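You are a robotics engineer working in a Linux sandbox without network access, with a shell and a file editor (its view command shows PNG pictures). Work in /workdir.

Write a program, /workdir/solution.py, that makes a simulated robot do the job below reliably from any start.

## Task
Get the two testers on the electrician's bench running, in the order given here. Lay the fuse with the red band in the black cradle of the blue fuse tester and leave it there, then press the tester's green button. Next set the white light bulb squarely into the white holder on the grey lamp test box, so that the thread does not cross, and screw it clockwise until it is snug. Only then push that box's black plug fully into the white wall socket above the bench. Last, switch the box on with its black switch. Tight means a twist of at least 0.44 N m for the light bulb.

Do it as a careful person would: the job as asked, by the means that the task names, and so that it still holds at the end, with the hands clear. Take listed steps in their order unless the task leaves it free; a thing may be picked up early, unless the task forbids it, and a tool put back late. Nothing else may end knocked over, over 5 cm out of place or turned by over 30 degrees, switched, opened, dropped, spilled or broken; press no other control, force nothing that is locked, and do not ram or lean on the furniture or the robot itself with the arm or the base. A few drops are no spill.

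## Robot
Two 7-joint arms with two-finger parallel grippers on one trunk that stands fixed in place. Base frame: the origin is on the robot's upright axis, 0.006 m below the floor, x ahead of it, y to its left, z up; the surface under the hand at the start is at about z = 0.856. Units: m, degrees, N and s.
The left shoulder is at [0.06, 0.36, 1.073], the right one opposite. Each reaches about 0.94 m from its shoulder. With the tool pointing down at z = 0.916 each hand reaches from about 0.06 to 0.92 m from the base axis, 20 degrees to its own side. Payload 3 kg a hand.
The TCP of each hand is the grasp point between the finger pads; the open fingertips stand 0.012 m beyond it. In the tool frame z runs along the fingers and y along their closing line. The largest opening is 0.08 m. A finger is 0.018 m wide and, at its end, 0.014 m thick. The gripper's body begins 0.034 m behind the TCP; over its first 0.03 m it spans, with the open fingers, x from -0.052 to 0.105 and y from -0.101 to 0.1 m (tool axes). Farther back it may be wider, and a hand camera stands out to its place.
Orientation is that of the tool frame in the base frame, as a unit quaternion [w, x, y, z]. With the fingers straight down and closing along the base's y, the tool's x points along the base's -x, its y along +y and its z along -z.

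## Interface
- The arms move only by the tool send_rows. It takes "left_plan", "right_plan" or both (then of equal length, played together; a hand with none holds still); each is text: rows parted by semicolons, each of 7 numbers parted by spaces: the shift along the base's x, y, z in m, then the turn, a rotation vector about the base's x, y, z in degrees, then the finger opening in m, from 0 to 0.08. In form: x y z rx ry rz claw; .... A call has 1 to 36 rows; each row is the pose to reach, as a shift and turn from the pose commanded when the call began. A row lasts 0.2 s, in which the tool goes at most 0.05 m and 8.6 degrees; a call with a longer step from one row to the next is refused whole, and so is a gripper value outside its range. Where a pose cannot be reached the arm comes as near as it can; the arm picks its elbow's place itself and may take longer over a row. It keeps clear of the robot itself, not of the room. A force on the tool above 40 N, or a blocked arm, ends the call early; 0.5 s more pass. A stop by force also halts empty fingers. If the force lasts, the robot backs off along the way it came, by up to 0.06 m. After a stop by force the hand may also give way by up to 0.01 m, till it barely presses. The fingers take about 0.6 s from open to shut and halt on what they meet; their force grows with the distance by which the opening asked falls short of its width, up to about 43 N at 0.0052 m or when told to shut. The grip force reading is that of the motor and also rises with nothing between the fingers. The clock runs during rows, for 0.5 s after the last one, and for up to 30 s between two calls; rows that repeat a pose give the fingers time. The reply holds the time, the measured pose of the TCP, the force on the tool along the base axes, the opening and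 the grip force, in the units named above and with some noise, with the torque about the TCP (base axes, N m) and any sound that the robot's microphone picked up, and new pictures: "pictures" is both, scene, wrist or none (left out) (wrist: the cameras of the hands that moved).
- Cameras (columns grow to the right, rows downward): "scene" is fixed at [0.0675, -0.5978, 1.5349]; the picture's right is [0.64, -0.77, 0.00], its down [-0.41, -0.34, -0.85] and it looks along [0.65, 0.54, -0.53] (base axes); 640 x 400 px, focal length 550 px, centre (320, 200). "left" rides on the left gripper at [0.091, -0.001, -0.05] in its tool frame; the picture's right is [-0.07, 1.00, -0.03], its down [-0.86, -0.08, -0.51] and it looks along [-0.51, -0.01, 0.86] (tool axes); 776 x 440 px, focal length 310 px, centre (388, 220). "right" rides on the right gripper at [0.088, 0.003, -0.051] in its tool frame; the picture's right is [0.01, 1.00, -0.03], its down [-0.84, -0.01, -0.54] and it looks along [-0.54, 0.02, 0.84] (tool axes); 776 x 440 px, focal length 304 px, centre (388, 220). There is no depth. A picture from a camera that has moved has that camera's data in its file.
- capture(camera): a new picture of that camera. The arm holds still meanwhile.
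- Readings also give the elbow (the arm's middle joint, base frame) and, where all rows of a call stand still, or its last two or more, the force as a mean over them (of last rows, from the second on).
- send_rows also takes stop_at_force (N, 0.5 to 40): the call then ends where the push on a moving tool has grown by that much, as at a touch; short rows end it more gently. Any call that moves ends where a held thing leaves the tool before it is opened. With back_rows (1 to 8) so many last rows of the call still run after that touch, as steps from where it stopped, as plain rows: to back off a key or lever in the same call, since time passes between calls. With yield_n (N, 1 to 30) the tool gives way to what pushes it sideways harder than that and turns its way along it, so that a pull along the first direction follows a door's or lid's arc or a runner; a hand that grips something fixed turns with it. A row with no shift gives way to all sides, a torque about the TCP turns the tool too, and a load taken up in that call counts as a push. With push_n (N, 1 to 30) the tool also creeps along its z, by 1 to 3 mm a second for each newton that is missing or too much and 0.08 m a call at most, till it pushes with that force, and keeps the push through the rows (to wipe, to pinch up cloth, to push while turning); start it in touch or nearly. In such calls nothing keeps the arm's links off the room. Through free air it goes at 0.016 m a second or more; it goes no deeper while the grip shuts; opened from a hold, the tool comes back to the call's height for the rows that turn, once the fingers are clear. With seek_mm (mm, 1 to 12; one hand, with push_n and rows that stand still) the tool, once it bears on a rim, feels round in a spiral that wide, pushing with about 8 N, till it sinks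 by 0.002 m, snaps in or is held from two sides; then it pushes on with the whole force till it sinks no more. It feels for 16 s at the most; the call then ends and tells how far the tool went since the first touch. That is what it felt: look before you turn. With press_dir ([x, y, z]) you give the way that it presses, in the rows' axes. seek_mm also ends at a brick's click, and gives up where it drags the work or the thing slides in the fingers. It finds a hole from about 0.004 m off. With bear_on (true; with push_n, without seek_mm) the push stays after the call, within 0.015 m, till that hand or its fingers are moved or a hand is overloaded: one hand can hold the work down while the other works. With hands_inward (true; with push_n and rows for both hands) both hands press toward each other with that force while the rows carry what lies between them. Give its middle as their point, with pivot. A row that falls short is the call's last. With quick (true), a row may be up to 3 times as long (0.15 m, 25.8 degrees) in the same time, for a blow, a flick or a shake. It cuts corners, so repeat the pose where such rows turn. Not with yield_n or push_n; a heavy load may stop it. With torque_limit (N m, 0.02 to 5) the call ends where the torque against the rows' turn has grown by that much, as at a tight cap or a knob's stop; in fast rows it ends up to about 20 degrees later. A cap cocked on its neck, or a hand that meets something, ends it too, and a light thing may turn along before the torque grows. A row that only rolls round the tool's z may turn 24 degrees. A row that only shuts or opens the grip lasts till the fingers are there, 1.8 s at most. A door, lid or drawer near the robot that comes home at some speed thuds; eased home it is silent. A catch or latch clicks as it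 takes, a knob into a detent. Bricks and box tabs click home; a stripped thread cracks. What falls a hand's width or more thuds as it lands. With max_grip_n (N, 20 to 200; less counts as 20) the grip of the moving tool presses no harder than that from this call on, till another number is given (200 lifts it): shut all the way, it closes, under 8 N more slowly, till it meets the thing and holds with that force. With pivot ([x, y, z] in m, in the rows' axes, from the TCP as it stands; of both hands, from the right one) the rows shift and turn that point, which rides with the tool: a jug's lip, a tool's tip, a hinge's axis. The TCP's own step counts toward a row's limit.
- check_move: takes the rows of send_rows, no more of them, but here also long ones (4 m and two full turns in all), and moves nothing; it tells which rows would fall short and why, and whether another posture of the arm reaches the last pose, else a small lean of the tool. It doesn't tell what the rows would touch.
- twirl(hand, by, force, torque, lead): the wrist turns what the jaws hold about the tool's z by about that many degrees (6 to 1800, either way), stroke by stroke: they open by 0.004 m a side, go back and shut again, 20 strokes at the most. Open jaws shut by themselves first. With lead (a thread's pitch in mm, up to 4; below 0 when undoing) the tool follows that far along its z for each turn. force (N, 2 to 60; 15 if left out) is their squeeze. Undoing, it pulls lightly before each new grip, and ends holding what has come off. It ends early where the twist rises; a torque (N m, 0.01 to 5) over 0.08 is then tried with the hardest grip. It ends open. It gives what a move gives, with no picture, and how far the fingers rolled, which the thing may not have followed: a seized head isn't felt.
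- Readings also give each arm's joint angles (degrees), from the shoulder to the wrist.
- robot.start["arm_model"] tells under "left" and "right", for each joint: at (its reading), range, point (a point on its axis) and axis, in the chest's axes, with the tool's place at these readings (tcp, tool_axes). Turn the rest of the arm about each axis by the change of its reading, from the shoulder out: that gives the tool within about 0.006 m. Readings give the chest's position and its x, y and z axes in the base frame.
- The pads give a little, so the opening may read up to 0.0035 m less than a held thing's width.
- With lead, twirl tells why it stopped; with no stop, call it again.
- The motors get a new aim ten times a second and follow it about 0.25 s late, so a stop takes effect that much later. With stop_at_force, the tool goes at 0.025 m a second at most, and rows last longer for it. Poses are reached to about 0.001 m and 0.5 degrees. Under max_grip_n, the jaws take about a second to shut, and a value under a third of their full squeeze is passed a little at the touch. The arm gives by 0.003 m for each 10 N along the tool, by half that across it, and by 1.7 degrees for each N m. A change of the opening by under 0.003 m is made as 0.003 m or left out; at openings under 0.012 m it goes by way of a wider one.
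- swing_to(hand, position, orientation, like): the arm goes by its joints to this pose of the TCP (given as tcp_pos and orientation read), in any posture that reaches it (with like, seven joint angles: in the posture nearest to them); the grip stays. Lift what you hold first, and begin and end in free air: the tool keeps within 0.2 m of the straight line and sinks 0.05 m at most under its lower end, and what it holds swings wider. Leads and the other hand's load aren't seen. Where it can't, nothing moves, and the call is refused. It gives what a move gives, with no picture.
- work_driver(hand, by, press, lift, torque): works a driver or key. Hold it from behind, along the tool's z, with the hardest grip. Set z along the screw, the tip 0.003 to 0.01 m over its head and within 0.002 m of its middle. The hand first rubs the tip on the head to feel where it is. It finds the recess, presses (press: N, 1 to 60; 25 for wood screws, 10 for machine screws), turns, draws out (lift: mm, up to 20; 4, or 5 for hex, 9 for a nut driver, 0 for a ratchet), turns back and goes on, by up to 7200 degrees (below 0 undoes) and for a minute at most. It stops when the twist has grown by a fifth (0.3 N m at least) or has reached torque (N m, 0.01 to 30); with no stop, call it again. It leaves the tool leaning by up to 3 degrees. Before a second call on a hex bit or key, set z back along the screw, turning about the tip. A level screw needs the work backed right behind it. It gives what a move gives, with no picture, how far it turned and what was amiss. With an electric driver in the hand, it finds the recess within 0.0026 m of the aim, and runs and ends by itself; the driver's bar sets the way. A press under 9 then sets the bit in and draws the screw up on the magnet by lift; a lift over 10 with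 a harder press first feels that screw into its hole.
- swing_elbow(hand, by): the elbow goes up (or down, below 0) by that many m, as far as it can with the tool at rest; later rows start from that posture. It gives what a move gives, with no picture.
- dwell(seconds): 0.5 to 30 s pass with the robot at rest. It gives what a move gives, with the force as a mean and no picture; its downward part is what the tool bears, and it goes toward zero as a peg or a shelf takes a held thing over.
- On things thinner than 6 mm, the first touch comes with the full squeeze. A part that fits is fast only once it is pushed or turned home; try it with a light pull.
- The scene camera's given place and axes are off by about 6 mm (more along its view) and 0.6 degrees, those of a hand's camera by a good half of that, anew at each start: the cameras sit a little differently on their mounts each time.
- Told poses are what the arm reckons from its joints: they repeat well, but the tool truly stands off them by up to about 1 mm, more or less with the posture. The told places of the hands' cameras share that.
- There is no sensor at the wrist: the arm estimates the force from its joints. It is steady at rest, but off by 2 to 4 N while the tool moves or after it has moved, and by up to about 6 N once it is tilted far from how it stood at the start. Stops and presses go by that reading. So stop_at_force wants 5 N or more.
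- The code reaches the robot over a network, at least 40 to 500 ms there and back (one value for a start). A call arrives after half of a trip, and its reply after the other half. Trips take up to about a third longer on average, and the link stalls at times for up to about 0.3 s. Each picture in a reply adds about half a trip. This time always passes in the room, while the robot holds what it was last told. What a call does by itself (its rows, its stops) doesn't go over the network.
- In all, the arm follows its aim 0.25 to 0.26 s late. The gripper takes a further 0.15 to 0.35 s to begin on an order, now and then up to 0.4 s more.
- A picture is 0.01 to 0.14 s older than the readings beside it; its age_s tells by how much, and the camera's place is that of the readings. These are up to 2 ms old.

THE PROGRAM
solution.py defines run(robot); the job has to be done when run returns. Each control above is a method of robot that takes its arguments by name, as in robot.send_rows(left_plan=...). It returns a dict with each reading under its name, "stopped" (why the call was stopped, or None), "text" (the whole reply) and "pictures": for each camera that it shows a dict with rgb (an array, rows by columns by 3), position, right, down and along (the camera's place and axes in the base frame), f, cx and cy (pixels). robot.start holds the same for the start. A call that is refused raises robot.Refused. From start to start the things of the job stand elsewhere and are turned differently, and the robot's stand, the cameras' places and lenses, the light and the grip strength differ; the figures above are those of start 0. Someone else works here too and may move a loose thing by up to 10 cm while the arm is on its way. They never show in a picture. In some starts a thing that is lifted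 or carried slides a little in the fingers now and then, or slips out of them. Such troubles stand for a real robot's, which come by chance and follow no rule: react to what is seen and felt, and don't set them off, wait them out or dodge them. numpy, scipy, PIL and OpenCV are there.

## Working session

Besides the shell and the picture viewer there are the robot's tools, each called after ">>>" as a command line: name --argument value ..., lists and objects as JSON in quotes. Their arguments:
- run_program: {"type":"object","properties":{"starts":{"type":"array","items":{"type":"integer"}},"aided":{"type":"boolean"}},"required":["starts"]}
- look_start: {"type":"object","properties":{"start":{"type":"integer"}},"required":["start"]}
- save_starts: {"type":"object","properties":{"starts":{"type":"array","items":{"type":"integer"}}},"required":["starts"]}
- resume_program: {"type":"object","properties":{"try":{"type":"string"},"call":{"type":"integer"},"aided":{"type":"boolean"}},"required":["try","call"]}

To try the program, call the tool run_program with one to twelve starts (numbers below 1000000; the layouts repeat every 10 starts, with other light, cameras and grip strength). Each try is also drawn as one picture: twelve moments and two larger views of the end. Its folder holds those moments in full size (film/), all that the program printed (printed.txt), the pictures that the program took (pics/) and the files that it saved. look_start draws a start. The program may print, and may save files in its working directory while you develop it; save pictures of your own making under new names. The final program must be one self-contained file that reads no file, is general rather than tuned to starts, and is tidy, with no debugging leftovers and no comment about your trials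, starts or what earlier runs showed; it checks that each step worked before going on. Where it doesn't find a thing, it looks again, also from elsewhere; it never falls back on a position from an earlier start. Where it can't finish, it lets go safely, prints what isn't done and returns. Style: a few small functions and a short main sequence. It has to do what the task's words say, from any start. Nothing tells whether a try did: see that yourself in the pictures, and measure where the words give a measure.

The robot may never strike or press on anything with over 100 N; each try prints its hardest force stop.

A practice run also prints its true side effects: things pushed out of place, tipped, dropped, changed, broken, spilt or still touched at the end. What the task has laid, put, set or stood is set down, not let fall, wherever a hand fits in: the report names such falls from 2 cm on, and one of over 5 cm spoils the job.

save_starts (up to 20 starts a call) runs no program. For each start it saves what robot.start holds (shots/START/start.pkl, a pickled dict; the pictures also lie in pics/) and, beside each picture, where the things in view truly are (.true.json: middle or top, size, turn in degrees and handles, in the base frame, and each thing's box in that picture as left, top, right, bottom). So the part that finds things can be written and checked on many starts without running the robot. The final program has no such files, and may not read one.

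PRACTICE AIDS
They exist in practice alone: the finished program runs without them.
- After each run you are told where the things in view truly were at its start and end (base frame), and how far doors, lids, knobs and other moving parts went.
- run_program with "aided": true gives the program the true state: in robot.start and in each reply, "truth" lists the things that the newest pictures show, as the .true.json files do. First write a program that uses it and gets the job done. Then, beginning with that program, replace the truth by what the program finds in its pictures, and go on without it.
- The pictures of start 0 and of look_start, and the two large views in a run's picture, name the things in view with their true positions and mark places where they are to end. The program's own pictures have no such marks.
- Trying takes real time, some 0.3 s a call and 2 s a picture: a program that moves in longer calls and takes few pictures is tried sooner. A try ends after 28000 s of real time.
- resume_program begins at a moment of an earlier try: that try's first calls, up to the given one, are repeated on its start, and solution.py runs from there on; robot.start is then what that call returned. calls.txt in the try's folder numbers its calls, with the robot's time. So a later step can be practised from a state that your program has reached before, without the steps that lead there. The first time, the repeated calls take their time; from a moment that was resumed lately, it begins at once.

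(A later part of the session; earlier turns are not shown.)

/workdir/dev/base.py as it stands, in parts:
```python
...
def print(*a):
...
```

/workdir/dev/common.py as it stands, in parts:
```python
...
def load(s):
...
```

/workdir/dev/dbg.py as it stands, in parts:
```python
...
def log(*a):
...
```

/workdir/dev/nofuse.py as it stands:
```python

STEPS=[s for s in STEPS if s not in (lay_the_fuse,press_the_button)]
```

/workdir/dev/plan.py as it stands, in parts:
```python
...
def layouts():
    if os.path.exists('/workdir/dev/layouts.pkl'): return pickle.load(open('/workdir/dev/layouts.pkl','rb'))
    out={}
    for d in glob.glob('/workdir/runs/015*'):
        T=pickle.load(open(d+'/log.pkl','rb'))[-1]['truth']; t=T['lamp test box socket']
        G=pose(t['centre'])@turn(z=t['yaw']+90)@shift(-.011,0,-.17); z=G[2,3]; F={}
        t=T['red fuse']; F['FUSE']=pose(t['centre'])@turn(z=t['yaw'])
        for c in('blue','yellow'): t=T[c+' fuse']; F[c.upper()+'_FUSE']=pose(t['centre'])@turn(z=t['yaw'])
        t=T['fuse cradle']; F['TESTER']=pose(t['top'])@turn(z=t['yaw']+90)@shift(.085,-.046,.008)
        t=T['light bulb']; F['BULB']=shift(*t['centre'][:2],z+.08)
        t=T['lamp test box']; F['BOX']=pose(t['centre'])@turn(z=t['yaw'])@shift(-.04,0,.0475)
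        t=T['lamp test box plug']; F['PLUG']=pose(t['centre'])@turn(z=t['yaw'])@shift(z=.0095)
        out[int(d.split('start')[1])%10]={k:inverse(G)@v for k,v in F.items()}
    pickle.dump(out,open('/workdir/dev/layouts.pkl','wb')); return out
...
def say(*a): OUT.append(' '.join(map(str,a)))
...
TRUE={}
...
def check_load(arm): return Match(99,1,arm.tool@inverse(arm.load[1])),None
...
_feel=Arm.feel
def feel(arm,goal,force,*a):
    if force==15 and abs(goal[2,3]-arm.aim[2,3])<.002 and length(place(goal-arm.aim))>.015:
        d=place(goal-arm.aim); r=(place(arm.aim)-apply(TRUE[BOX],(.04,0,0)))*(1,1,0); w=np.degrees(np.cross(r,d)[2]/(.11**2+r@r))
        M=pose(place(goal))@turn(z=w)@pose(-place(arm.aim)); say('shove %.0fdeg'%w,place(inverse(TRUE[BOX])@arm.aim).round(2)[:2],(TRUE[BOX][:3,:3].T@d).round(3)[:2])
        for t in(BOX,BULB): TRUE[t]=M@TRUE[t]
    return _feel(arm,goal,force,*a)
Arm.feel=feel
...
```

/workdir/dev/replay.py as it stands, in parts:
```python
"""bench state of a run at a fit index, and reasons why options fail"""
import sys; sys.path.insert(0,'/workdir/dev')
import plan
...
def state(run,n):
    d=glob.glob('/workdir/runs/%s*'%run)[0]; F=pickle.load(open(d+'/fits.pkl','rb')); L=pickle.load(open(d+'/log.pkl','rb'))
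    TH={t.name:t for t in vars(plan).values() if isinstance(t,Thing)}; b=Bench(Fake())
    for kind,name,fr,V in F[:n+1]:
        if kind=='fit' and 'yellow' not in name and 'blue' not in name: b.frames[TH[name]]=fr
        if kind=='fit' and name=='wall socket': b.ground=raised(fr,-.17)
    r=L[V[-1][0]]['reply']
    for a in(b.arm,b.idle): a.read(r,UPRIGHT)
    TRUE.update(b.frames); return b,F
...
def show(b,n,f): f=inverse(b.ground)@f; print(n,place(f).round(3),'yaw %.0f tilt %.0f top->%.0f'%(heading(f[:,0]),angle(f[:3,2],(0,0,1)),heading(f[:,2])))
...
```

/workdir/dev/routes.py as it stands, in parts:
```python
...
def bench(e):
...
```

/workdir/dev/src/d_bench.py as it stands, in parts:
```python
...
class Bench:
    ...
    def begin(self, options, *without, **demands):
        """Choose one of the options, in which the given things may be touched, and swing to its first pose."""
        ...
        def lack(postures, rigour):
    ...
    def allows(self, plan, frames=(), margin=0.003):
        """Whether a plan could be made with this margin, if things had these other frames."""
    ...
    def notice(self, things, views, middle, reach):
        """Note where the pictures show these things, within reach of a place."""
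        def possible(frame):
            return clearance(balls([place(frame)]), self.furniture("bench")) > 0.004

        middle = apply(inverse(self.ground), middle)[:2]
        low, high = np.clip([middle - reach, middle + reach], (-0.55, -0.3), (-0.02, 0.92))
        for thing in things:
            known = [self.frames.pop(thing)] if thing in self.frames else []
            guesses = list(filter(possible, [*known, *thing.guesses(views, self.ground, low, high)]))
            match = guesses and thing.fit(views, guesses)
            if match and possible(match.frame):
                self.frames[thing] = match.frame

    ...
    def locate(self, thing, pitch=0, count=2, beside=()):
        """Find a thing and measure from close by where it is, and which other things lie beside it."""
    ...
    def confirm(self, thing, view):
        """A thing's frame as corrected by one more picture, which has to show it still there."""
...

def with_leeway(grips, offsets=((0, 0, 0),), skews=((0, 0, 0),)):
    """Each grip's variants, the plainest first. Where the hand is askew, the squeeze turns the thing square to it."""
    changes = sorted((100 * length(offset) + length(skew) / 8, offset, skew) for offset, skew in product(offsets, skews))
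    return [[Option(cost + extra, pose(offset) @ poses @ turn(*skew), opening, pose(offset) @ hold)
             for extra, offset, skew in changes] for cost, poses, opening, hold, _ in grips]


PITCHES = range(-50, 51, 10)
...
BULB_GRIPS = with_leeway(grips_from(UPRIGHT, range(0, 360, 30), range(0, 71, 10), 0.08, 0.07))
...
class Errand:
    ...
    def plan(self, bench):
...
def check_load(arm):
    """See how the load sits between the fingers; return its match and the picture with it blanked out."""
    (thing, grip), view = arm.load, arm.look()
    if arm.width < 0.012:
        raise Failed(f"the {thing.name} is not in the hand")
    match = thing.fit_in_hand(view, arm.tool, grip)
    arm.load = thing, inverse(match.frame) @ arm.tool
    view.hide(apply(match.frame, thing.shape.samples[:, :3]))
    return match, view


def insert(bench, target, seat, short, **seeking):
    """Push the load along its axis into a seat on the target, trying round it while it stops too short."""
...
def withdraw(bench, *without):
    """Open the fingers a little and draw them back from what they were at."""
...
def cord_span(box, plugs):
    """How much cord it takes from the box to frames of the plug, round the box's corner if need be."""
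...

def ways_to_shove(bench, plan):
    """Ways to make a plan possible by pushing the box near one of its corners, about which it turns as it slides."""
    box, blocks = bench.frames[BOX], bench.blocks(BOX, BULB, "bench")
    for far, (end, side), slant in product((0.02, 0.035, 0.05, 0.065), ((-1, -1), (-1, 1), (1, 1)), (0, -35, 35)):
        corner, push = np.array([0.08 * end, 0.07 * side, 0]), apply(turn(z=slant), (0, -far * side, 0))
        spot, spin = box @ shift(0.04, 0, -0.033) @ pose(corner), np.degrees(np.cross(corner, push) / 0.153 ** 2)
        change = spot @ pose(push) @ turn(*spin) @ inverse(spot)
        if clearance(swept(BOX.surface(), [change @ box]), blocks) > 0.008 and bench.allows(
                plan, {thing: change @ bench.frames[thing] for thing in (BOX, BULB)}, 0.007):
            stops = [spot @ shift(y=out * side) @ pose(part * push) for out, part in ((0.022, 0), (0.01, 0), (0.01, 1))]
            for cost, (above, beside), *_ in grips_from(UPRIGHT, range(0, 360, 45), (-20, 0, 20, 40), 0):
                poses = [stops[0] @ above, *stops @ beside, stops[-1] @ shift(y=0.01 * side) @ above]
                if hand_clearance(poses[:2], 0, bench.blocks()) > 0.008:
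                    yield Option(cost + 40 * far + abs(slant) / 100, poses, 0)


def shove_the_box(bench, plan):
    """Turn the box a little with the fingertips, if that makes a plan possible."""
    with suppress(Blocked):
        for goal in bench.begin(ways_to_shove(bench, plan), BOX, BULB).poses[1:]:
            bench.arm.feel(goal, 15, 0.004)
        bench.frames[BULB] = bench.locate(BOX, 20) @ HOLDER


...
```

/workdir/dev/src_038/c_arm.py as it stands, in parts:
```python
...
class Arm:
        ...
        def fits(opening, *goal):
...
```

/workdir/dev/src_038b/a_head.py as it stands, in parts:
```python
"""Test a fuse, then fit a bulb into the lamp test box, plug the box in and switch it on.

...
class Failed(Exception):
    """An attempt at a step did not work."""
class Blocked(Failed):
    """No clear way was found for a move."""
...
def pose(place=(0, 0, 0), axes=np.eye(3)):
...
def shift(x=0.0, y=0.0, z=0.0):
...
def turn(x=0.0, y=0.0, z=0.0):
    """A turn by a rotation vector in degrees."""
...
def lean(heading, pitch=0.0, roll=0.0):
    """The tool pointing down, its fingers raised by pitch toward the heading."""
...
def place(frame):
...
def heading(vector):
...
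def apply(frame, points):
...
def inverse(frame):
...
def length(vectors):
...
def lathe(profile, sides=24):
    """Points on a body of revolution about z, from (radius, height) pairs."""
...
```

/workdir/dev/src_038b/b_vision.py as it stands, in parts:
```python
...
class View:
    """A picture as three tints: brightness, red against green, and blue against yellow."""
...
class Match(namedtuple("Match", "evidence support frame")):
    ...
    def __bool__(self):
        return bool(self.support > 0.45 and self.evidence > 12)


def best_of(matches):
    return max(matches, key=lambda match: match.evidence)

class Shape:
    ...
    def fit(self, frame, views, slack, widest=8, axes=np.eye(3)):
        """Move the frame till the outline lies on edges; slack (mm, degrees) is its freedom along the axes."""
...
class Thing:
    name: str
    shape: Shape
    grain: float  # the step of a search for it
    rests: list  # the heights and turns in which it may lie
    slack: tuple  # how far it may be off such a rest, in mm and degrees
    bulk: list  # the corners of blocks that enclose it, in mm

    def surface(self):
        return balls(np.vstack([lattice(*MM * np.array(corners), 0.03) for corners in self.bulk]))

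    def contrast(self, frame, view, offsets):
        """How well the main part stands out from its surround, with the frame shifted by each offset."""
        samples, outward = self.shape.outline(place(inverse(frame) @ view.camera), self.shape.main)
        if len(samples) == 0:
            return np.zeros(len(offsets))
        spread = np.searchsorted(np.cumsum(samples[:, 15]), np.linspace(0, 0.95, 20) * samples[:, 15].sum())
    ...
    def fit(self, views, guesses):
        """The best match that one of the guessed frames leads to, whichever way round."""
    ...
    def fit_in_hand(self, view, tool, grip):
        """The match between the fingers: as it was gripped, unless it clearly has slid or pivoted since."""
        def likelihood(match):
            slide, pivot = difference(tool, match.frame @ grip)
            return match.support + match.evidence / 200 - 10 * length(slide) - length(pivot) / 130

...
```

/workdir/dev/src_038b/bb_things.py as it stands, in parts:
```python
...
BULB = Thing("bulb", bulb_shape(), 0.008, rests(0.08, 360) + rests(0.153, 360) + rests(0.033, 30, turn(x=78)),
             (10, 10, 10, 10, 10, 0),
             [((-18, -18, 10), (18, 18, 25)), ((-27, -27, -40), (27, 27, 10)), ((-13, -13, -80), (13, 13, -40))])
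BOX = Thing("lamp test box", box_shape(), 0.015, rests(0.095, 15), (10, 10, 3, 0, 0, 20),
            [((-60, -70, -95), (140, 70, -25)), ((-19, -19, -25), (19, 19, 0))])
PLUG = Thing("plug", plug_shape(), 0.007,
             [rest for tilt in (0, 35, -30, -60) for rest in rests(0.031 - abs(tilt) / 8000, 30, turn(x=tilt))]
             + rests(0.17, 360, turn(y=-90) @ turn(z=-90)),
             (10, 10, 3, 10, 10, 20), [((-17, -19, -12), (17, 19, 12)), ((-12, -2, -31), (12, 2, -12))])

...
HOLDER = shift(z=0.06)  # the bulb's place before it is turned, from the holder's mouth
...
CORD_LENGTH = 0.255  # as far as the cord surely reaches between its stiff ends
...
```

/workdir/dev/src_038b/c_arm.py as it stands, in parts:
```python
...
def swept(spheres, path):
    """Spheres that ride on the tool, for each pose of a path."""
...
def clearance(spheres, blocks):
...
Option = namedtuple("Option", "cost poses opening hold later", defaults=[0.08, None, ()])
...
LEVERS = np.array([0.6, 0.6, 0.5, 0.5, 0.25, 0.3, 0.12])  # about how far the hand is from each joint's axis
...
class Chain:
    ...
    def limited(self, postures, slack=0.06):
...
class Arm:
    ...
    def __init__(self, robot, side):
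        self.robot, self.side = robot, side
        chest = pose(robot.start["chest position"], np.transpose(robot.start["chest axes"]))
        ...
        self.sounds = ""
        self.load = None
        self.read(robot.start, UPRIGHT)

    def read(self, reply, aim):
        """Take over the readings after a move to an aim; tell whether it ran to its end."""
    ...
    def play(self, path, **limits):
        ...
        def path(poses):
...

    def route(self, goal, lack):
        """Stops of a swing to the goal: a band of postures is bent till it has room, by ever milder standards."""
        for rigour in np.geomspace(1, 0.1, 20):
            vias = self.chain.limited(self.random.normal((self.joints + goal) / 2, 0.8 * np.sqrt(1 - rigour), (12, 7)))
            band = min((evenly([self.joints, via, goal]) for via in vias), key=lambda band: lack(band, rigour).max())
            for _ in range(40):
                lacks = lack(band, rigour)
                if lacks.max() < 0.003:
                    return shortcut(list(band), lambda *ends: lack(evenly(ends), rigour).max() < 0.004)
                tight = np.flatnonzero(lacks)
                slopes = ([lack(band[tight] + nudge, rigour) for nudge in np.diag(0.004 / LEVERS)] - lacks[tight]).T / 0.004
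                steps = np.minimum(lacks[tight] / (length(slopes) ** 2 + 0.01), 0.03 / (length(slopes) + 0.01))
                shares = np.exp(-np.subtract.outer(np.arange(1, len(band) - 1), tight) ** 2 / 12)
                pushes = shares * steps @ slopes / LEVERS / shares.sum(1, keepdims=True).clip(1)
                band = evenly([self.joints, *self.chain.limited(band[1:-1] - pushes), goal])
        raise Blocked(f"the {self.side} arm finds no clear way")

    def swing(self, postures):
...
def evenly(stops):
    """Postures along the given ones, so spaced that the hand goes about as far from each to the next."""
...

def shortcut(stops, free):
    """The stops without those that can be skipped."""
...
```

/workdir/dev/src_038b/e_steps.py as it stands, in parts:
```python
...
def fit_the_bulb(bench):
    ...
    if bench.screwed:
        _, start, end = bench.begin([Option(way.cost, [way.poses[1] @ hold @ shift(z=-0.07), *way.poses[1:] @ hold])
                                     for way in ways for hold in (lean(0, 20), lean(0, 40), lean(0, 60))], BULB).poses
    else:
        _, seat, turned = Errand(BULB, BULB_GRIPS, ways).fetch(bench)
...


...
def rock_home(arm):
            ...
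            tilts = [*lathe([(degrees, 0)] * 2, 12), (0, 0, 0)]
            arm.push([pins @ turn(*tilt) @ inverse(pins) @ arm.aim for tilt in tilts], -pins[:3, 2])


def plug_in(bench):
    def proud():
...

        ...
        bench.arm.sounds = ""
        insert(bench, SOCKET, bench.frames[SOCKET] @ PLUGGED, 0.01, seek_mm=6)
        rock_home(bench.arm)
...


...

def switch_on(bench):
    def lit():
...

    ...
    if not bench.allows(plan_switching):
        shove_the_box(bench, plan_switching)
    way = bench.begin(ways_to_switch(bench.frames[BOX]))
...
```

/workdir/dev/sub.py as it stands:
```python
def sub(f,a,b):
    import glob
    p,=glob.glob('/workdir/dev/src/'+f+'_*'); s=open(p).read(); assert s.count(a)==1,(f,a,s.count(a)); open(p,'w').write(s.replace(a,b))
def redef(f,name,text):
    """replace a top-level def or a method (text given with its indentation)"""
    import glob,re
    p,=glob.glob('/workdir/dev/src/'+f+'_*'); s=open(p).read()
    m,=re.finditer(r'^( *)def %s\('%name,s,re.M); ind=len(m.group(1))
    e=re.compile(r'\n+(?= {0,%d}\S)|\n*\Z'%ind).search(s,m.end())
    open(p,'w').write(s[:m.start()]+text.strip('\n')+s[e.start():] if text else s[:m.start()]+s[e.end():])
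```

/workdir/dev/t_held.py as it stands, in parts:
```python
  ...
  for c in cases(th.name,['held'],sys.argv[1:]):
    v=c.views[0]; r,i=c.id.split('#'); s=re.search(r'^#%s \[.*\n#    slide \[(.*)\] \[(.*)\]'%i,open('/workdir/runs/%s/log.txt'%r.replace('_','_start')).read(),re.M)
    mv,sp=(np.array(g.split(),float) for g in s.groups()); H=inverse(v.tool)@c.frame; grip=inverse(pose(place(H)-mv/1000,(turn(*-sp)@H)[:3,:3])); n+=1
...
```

View /tmp/m.png

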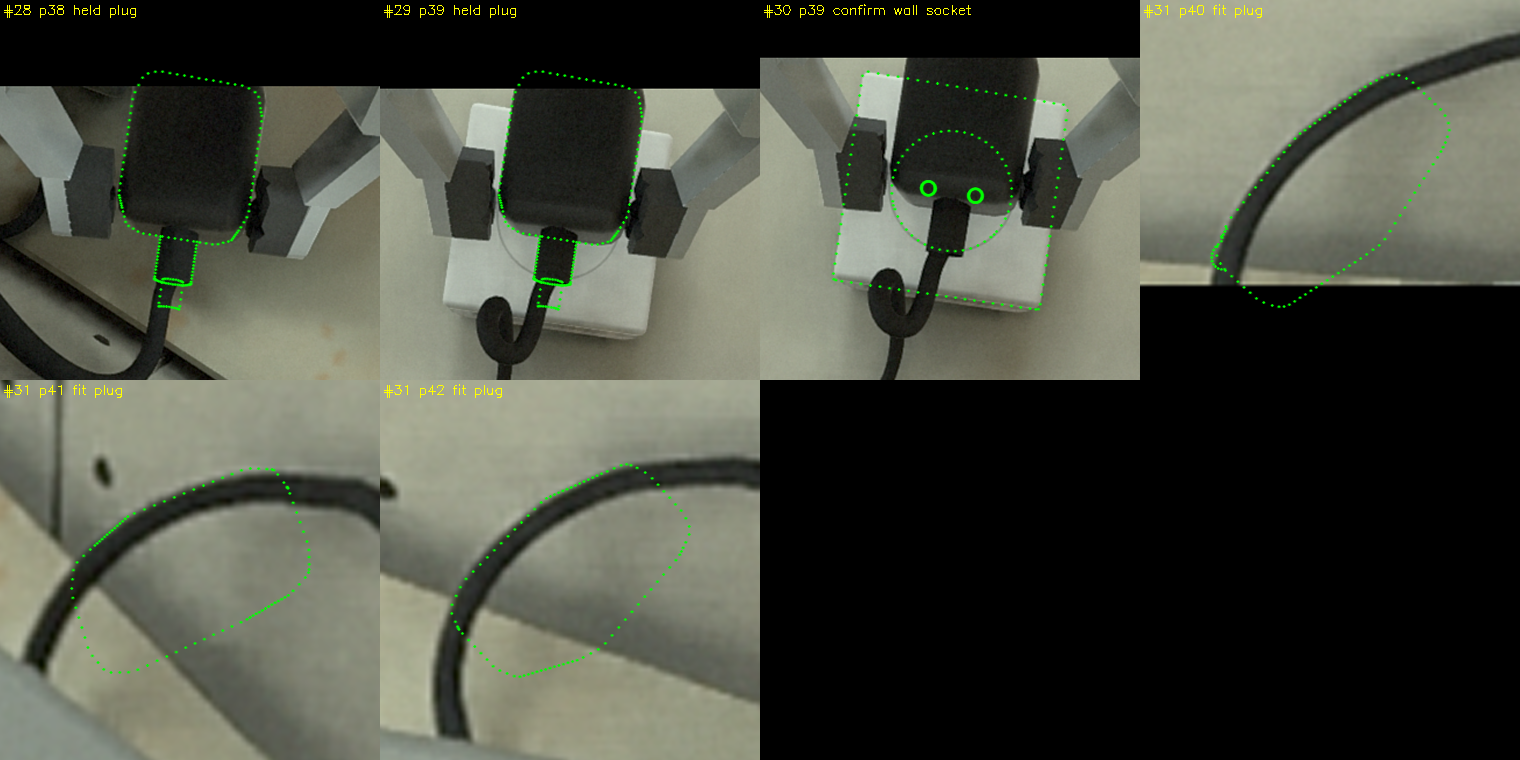

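```bash
cd /workdir && cat > /tmp/c.py <<'EOF'
import sys; sys.path.insert(0,'/workdir/dev')
from replay import *
TH={t.name:t for t in vars(plan).values() if isinstance(t,Thing)}
for r in ('038_start6','038_start3'):
    b,F=state(r,999); L=pickle.load(open('/workdir/runs/%s/log.pkl'%r,'rb'))
    for kind,name,fr,V in F:
        if kind=='fit' and name=='lamp test box' and 'switch' in L[V[0][0]]['tag']: show(b,'centre',fr@shift(.04)); 
    for l in open('/workdir/runs/%s/log.txt'%r):
        if "force': 15" in l: print('   ',apply(inverse(b.ground),eval(l[l.index('['):l.index(']')+1])).round(3),l[l.index('F '):l.index('M ')])
R={}
for d in sorted(glob.glob('/workdir/runs/03[0-8]*')):
    try: F=pickle.load(open(d+'/fits.pkl','rb')); L=pickle.load(open(d+'/log.pkl','rb'))
    except Exception: continue
    for i,(kind,name,fr,V) in enumerate(F):
        if kind=='fit' and name=='plug':
            vs=[View(L[k],c) for k,c in V]; t=L[V[-1][0]]['truth'].get('lamp test box plug')
            if not t: continue
            m=PLUG.shape.fit(fr,vs,(1,1,1,1,1,1)); c=np.mean([PLUG.contrast(fr,v,np.zeros((1,3)))[0] for v in vs])
            if m: R.setdefault(bool(length(apply(fr,(0,0,-.0095))-t['centre'])<.012),[]).append((round(c,2),round(m.support,2),int(m.evidence)))
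for k,v in R.items(): print(k,len(v),' '.join('%.2f/%.2f/%d'%e for e in sorted(v)[:14]))
EOF
python3 /tmp/c.py
```

```text
centre [-0.121  0.119  0.095] yaw 2 tilt 0 top->0
centre [-0.12   0.144  0.095] yaw -7 tilt 0 top->0
centre [-0.121  0.144  0.095] yaw -7 tilt 0 top->0
centre [-0.119  0.164  0.095] yaw -15 tilt 0 top->0
centre [-0.119  0.164  0.096] yaw -14 tilt 0 top->0
    [-0.197  0.023  0.063] F [0.1, 0.0, -1.4] 
    [-0.198  0.035  0.063] F [0.5, -2.4, 0.8] 
    [-0.229  0.075  0.063] F [-2.0, -1.1, -2.2] 
    [-0.228  0.065  0.113] F [1.6, 1.0, -3.0] 
    [-0.212  0.063  0.063] F [1.1, -1.2, -0.4] 
    [-0.211  0.074  0.062] F [1.5, -2.5, -2.5] 
    [-0.227  0.105  0.063] F [1.3, -1.2, -2.0] 
    [-0.23   0.079  0.11 ] F [2.7, -0.4, -4.4] 
centre [-0.127  0.181  0.095] yaw 2 tilt 0 top->0
centre [-0.124  0.197  0.095] yaw -11 tilt 0 top->0
    [-0.204  0.086  0.062] F [0.0, -1.1, 0.1] 
    [-0.205  0.098  0.063] F [-0.6, -2.5, 0.8] 
    [-0.226  0.126  0.063] F [-0.2, -2.5, 2.2] 
    [-0.238  0.104  0.109] F [-0.1, -1.4, 0.1] 
True 41 0.64/0.64/128 0.65/0.66/135 0.68/0.74/153 0.74/0.65/138 0.75/0.60/99 0.76/0.64/132 0.76/0.68/144 0.77/0.68/131 0.77/0.70/154 0.79/0.72/149 0.82/0.69/151 0.87/0.72/146 0.88/0.69/134 0.88/0.69/149
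False 16 0.32/0.56/18 0.40/0.47/25 0.50/0.47/35 0.51/0.48/36 0.51/0.56/42 0.56/0.49/32 0.63/0.56/52 0.64/0.49/32 0.64/0.57/54 0.66/0.51/35 0.66/0.56/52 0.66/0.56/52 0.67/0.55/50 0.68/0.49/32
```

```bash
cd /workdir; grep -n -A22 "^def make_room_at_the_box" dev/src_027/e_steps.py | head -40; grep -n "BOX_GRIPS" dev/src_0*/*.py | head -4
```

```text
121:def make_room_at_the_box(bench):
122-    """Before the bulb stands in the way, shift the box and the plug if the hand could not work at them."""
123-    bench.use("right")
124-    for step in (free_the_box, free_the_plug, free_the_box, tow_the_plug, free_the_plug):
125-        persist(step, bench, 2)
126-        if {BOX, PLUG} <= set(bench.frames) and all(map(bench.allows, (plan_round_the_box, plan_plugging))):
127-            return
128-
129-
130-def ways_to_turn(_, bulb):
131-    return [Option(60 / stroke, [bulb, bulb @ turn(z=-stroke)]) for stroke in (70, 50, 35)]
132-
133-
134-def ways_to_holder(bench, bulb):
135-    seats = [stood(bulb, place(bench.frames[BOX] @ HOLDER), more) for more in range(-150, 181, 30)]
136-    return [Option(length(difference(bulb, seat)[1]) / 90 + way.cost,
137-                   [raised(bulb, seat[2, 3] + 0.035 - bulb[2, 3]), raised(seat, 0.035), raised(seat, 0.028), *way.poses])
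138-            for seat in seats for way in ways_to_turn(bench, seat)]
139-
140-
141-def twist(arm, start, end, press):
142-    """Grip the bulb, press it down and turn it toward a pose till it resists; return by how many degrees."""
143-    arm.move(start)
dev/src_022/d_bench.py:155:BOX_GRIPS = grips_from(shift(z=-0.006), range(0, 360, 30), range(-40, 41, 20), 0.06)
dev/src_022/e_steps.py:84:    make_way(bench, plan_round_the_box, BOX, BOX_GRIPS, nudges)
dev/src_023/d_bench.py:155:BOX_GRIPS = grips_from(shift(z=-0.006), range(0, 360, 30), range(-40, 41, 20), 0.06)
dev/src_023/e_steps.py:84:    make_way(bench, plan_round_the_box, BOX, BOX_GRIPS, nudges)
```

```bash
cd /workdir
cat > /tmp/e.py <<'EOF'
import sys; sys.path.insert(0,'dev')
from sub import *
redef('d','ways_to_shove','')
redef('d','shove_the_box','')
redef('d','with_leeway','''
def with_leeway(grips, offsets=((0, 0, 0),), skews=((0, 0, 0),)):
    """Each grip's variants with the hand a little off and askew, the plainest first."""
    changes = sorted((100 * length(offset) + length(skew) / 8, offset, skew) for offset, skew in product(offsets, skews))
    return [[Option(cost + extra, pose(offset) @ poses @ turn(*skew), opening, pose(offset) @ hold @ turn(*skew))
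             for extra, offset, skew in changes] for cost, poses, opening, hold, _ in grips]
''')
sub('d','''    match = thing.fit_in_hand(view, arm.tool, grip)
''','''    if thing is PLUG and arm.width < 0.0368:  # the squeeze has set it square to the pads
        skew = np.degrees(np.cross(grip[:3, 1], (np.sign(grip[0, 1]), 0, 0)))
        grip = pose(place(grip), (turn(*skew) @ grip)[:3, :3])
    match = thing.fit_in_hand(view, arm.tool, grip)
''')
redef('d','insert','''
def insert(bench, target, seat, short, seek=False):
    """Ease the load along its axis into a seat on the target, trying round it while it stops too short."""
    arm, seat = bench.arm, inverse(bench.frames[target]) @ seat
    for aside in [(0, 0, 0), *lathe([(0.002, 0)], 6)]:
        match, view = check_load(arm)
        if match.support < 0.22:
            raise Failed(f"the {arm.load[0].name} sits askew in the hand")
        goal = bench.confirm(target, view) @ seat @ pose(aside)
        arm.move(goal @ shift(z=0.026) @ arm.load[1], step=0.005, degrees=3)
        touched = arm.feel(goal @ shift(z=-0.0075) @ arm.load[1], 6)
        if seek:
            arm.push([arm.aim] * 2, -goal[:3, 2], 12, seek_mm=6)
            check_load(arm)
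        reached = inverse(goal) @ arm.tool @ inverse(arm.load[1])
        if touched and reached[2, 3] < short and reached[2, 2] > 0.98:
            return
        arm.move(goal @ shift(z=0.028 - reached[2, 3]) @ reached @ arm.load[1], step=0.005)
    raise Failed(f"the {arm.load[0].name} does not go into the {target.name}")
''')
redef('c','push','''
    def push(self, path, direction, force, **seeking):
        """Go along a path while pressing in a direction."""
        self.play(path, push_n=force, press_dir=direction.tolist(), **seeking)
        self.aim = self.tool
''')
sub('e','PLUGGED, 0.01, seek_mm=6)','PLUGGED, 0.015, seek=True)')
sub('e','-pins[:3, 2])','-pins[:3, 2], 30)')
sub('e','''        _, start, end = bench.begin([Option(way.cost, [way.poses[1] @ hold @ shift(z=-0.07), *way.poses[1:] @ hold])
                                     for way in ways for hold in (lean(0, 20), lean(0, 40), lean(0, 60))], BULB).poses
''','''        start, end = reach_for_the_bulb(bench, ways[:3])
''')
sub('e','''def twist(arm''','''def reach_for_the_bulb(bench, ways):
    """Bring the open hand before the seated bulb; return the poses that take it through the last leg of a way."""
    options = [Option(way.cost + grip.cost, [*way.poses[-2] @ grip.poses, way.poses[-1] @ grip.hold])
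               for way, (grip,) in product(ways, BULB_GRIPS)]
    return bench.begin(options, BULB).poses[1:]


def twist(arm''')
sub('e','''def switch_on(bench):''','''def ways_to_slide(bench):
    """Small moves of the bulb, and of the box with it, that free the switch; clockwise, so that it stays tight."""
    box, blocks = bench.frames[BOX], bench.blocks(BOX, BULB, "bench")
    for move, spin in product(lathe([(0.02, 0), (0.033, 0)], 10), (5, 14)):
        end = box @ shift(0.04) @ pose(move) @ turn(z=-spin) @ shift(-0.04)
        if (clearance(swept(BOX.surface(), [end]), blocks) > 0.008 and cord_span(end, bench.frames[PLUG]) < CORD_LENGTH
                and bench.allows(plan_switching, {BOX: end, BULB: end @ HOLDER}, 0.008)):
            yield Option(100 * length(move) + spin / 10, [box @ HOLDER, end @ HOLDER])


def slide_the_box(bench):
    start, end = reach_for_the_bulb(bench, ways_to_slide(bench))
    bench.arm.move(start)
    bench.arm.grip(0)
    bench.arm.feel(end, 15)
    withdraw(bench, BULB)
    bench.frames[BULB] = bench.locate(BOX, 20) @ HOLDER


def switch_on(bench):''')
sub('e','shove_the_box(bench, plan_switching)','slide_the_box(bench)')
EOF
python3 /tmp/e.py; python3 - <<'EOF'
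s=open('/workdir/dev/plan.py').read()
a=s.index("    if force==15 and"); b=s.index("    return _feel(arm")
s=s[:a]+"""    if force==15:
        M=goal@inverse(arm.aim); c=TRUE[BOX]@shift(.04); say('slide %.0fdeg'%heading(M[:,0]),place(inverse(c)@M@c).round(3)[:2])
        for t in(BOX,BULB): TRUE[t]=M@TRUE[t]
"""+s[b:]
open('/workdir/dev/plan.py','w').write(s)
EOF
dev/pp switch 3 13 23 6 16 8 18
```

```text
ok  13 switch [c3.5 26/40/-0.6>21/40/-0.6 gap15 o80 1s] slide -5deg [-0.019  0.006] [c1.5 59/43/+0.6>8/15/+0.1 gap11 o30 0s] calls 51 6s
ok  3 switch [c3.5 -4/40/-0.6>-9/40/-0.6 gap23 o80 1s] slide -5deg [-0.019  0.006] [c1.5 59/43/+0.6>8/15/+0.1 gap11 o30 0s] calls 54 9s
ok  23 switch [c3.5 56/40/-0.6>51/40/-0.6 gap19 o80 1s] slide -5deg [-0.012  0.016] [c1.6 62/47/+0.7>25/17/+0.1 gap11 o30 0s] <571 r0.89 s6 d4 1s> calls 45 7s
ok  6 switch [c3.9 30/20/-0.3>16/20/-0.3 gap17 o80 0s] slide -14deg [-0.019 -0.006] [c0.4 76/55/+0.8>76/19/+0.3 gap7 o30 0s] calls 46 5s
ok  16 switch [c3.9 30/20/-0.3>16/20/-0.3 gap17 o80 0s] slide -14deg [-0.019 -0.006] [c0.4 76/55/+0.8>76/19/+0.3 gap7 o30 0s] calls 45 5s
ok  8 switch [c2.5 68/0/-0.0>63/0/-0.0 gap37 o80 1s] slide -5deg [-0.019 -0.006] [c1.8 76/52/+0.8>50/20/+0.2 gap9 o30 0s] calls 40 7s
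ok  18 switch [c2.5 68/0/-0.0>63/0/-0.0 gap37 o80 1s] slide -5deg [-0.012 -0.016] [c0.2 93/50/+0.8>93/14/+0.2 gap10 o30 0s] calls 40 6s
```

```bash
cd /workdir && cat > /tmp/e.py <<'EOF'
import sys; sys.path.insert(0,'dev')
from sub import *
redef('c','route','''
    def route(self, goal, lack):
        """Stops of a swing to the goal: drafts are bent till one has room, by ever milder standards."""
        def draft():
            stops = [self.joints, *self.way_back[:self.random.integers(len(self.way_back) + 1) * (rigour < 0.5)]]
            via = self.random.normal((stops[-1] + goal) / 2, 0.8 * np.sqrt(1 - rigour))
            return evenly([*stops, self.chain.limited(via), goal])

        for rigour in np.geomspace(1, 0.06, 24):
            band = min((draft() for _ in range(12 if rigour < 1 else 1)), key=lambda band: lack(band, rigour).max())
            for _ in range(40):
                if lack(band, rigour).max() < 0.003:
                    self.way_back = shortcut(list(band), lambda *ends: lack(evenly(ends), rigour).max() < 0.004)[::-1]
                    return self.way_back[::-1]
                band = evenly([self.joints, *self.chain.limited(bent(band, partial(lack, rigour=rigour))[1:-1]), goal])
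        raise Blocked(f"the {self.side} arm finds no clear way")
''')
sub('c','''def shortcut(''','''def bent(band, lack):
    """A band of postures pushed one step out of wherever it lacks room."""
    lacks = lack(band)
    tight = np.flatnonzero(lacks)
    slopes = ([lack(band[tight] + nudge) for nudge in np.diag(0.004 / LEVERS)] - lacks[tight]).T / 0.004
    steps = np.minimum(lacks[tight] / (length(slopes) ** 2 + 0.01), 0.03 / (length(slopes) + 0.01))
    shares = np.exp(-np.subtract.outer(np.arange(len(band)), tight) ** 2 / 12)
    return band - shares * steps @ slopes / LEVERS / shares.sum(1, keepdims=True).clip(1)


def shortcut(''')
sub('c','''        self.load = None
''','''        self.load = None
        self.way_back = []
''')
sub('b','''    bulk: list  # the corners of blocks that enclose it, in mm
''','''    bulk: list  # the corners of blocks that enclose it, in mm
    lookalike: float = 0  # the score that other things may reach with its shape
''')
sub('b','''        return bool(self.support > 0.45 and self.evidence > 12)
''','''        return bool(self.support > 0.45 and self.evidence > 12)

    def score(self):
        return self.support + self.evidence / 200
''')
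sub('b','return match.support + match.evidence / 200 - 10','return match.score() - 10')
sub('bb','((-12, -2, -31), (12, 2, -12))])','((-12, -2, -31), (12, 2, -12))], 0.86)')
sub('d','if match and possible(match.frame):','if match and match.score() > thing.lookalike and possible(match.frame):')
EOF
python3 /tmp/e.py; dev/pp all 0 3; dev/mk dev/nofuse.py
```

```text
TypeError: route.<locals>.l() got an unexpected keyword argument 'rigour'
TypeError: route.<locals>.l() got an unexpected keyword argument 'rigour'
```

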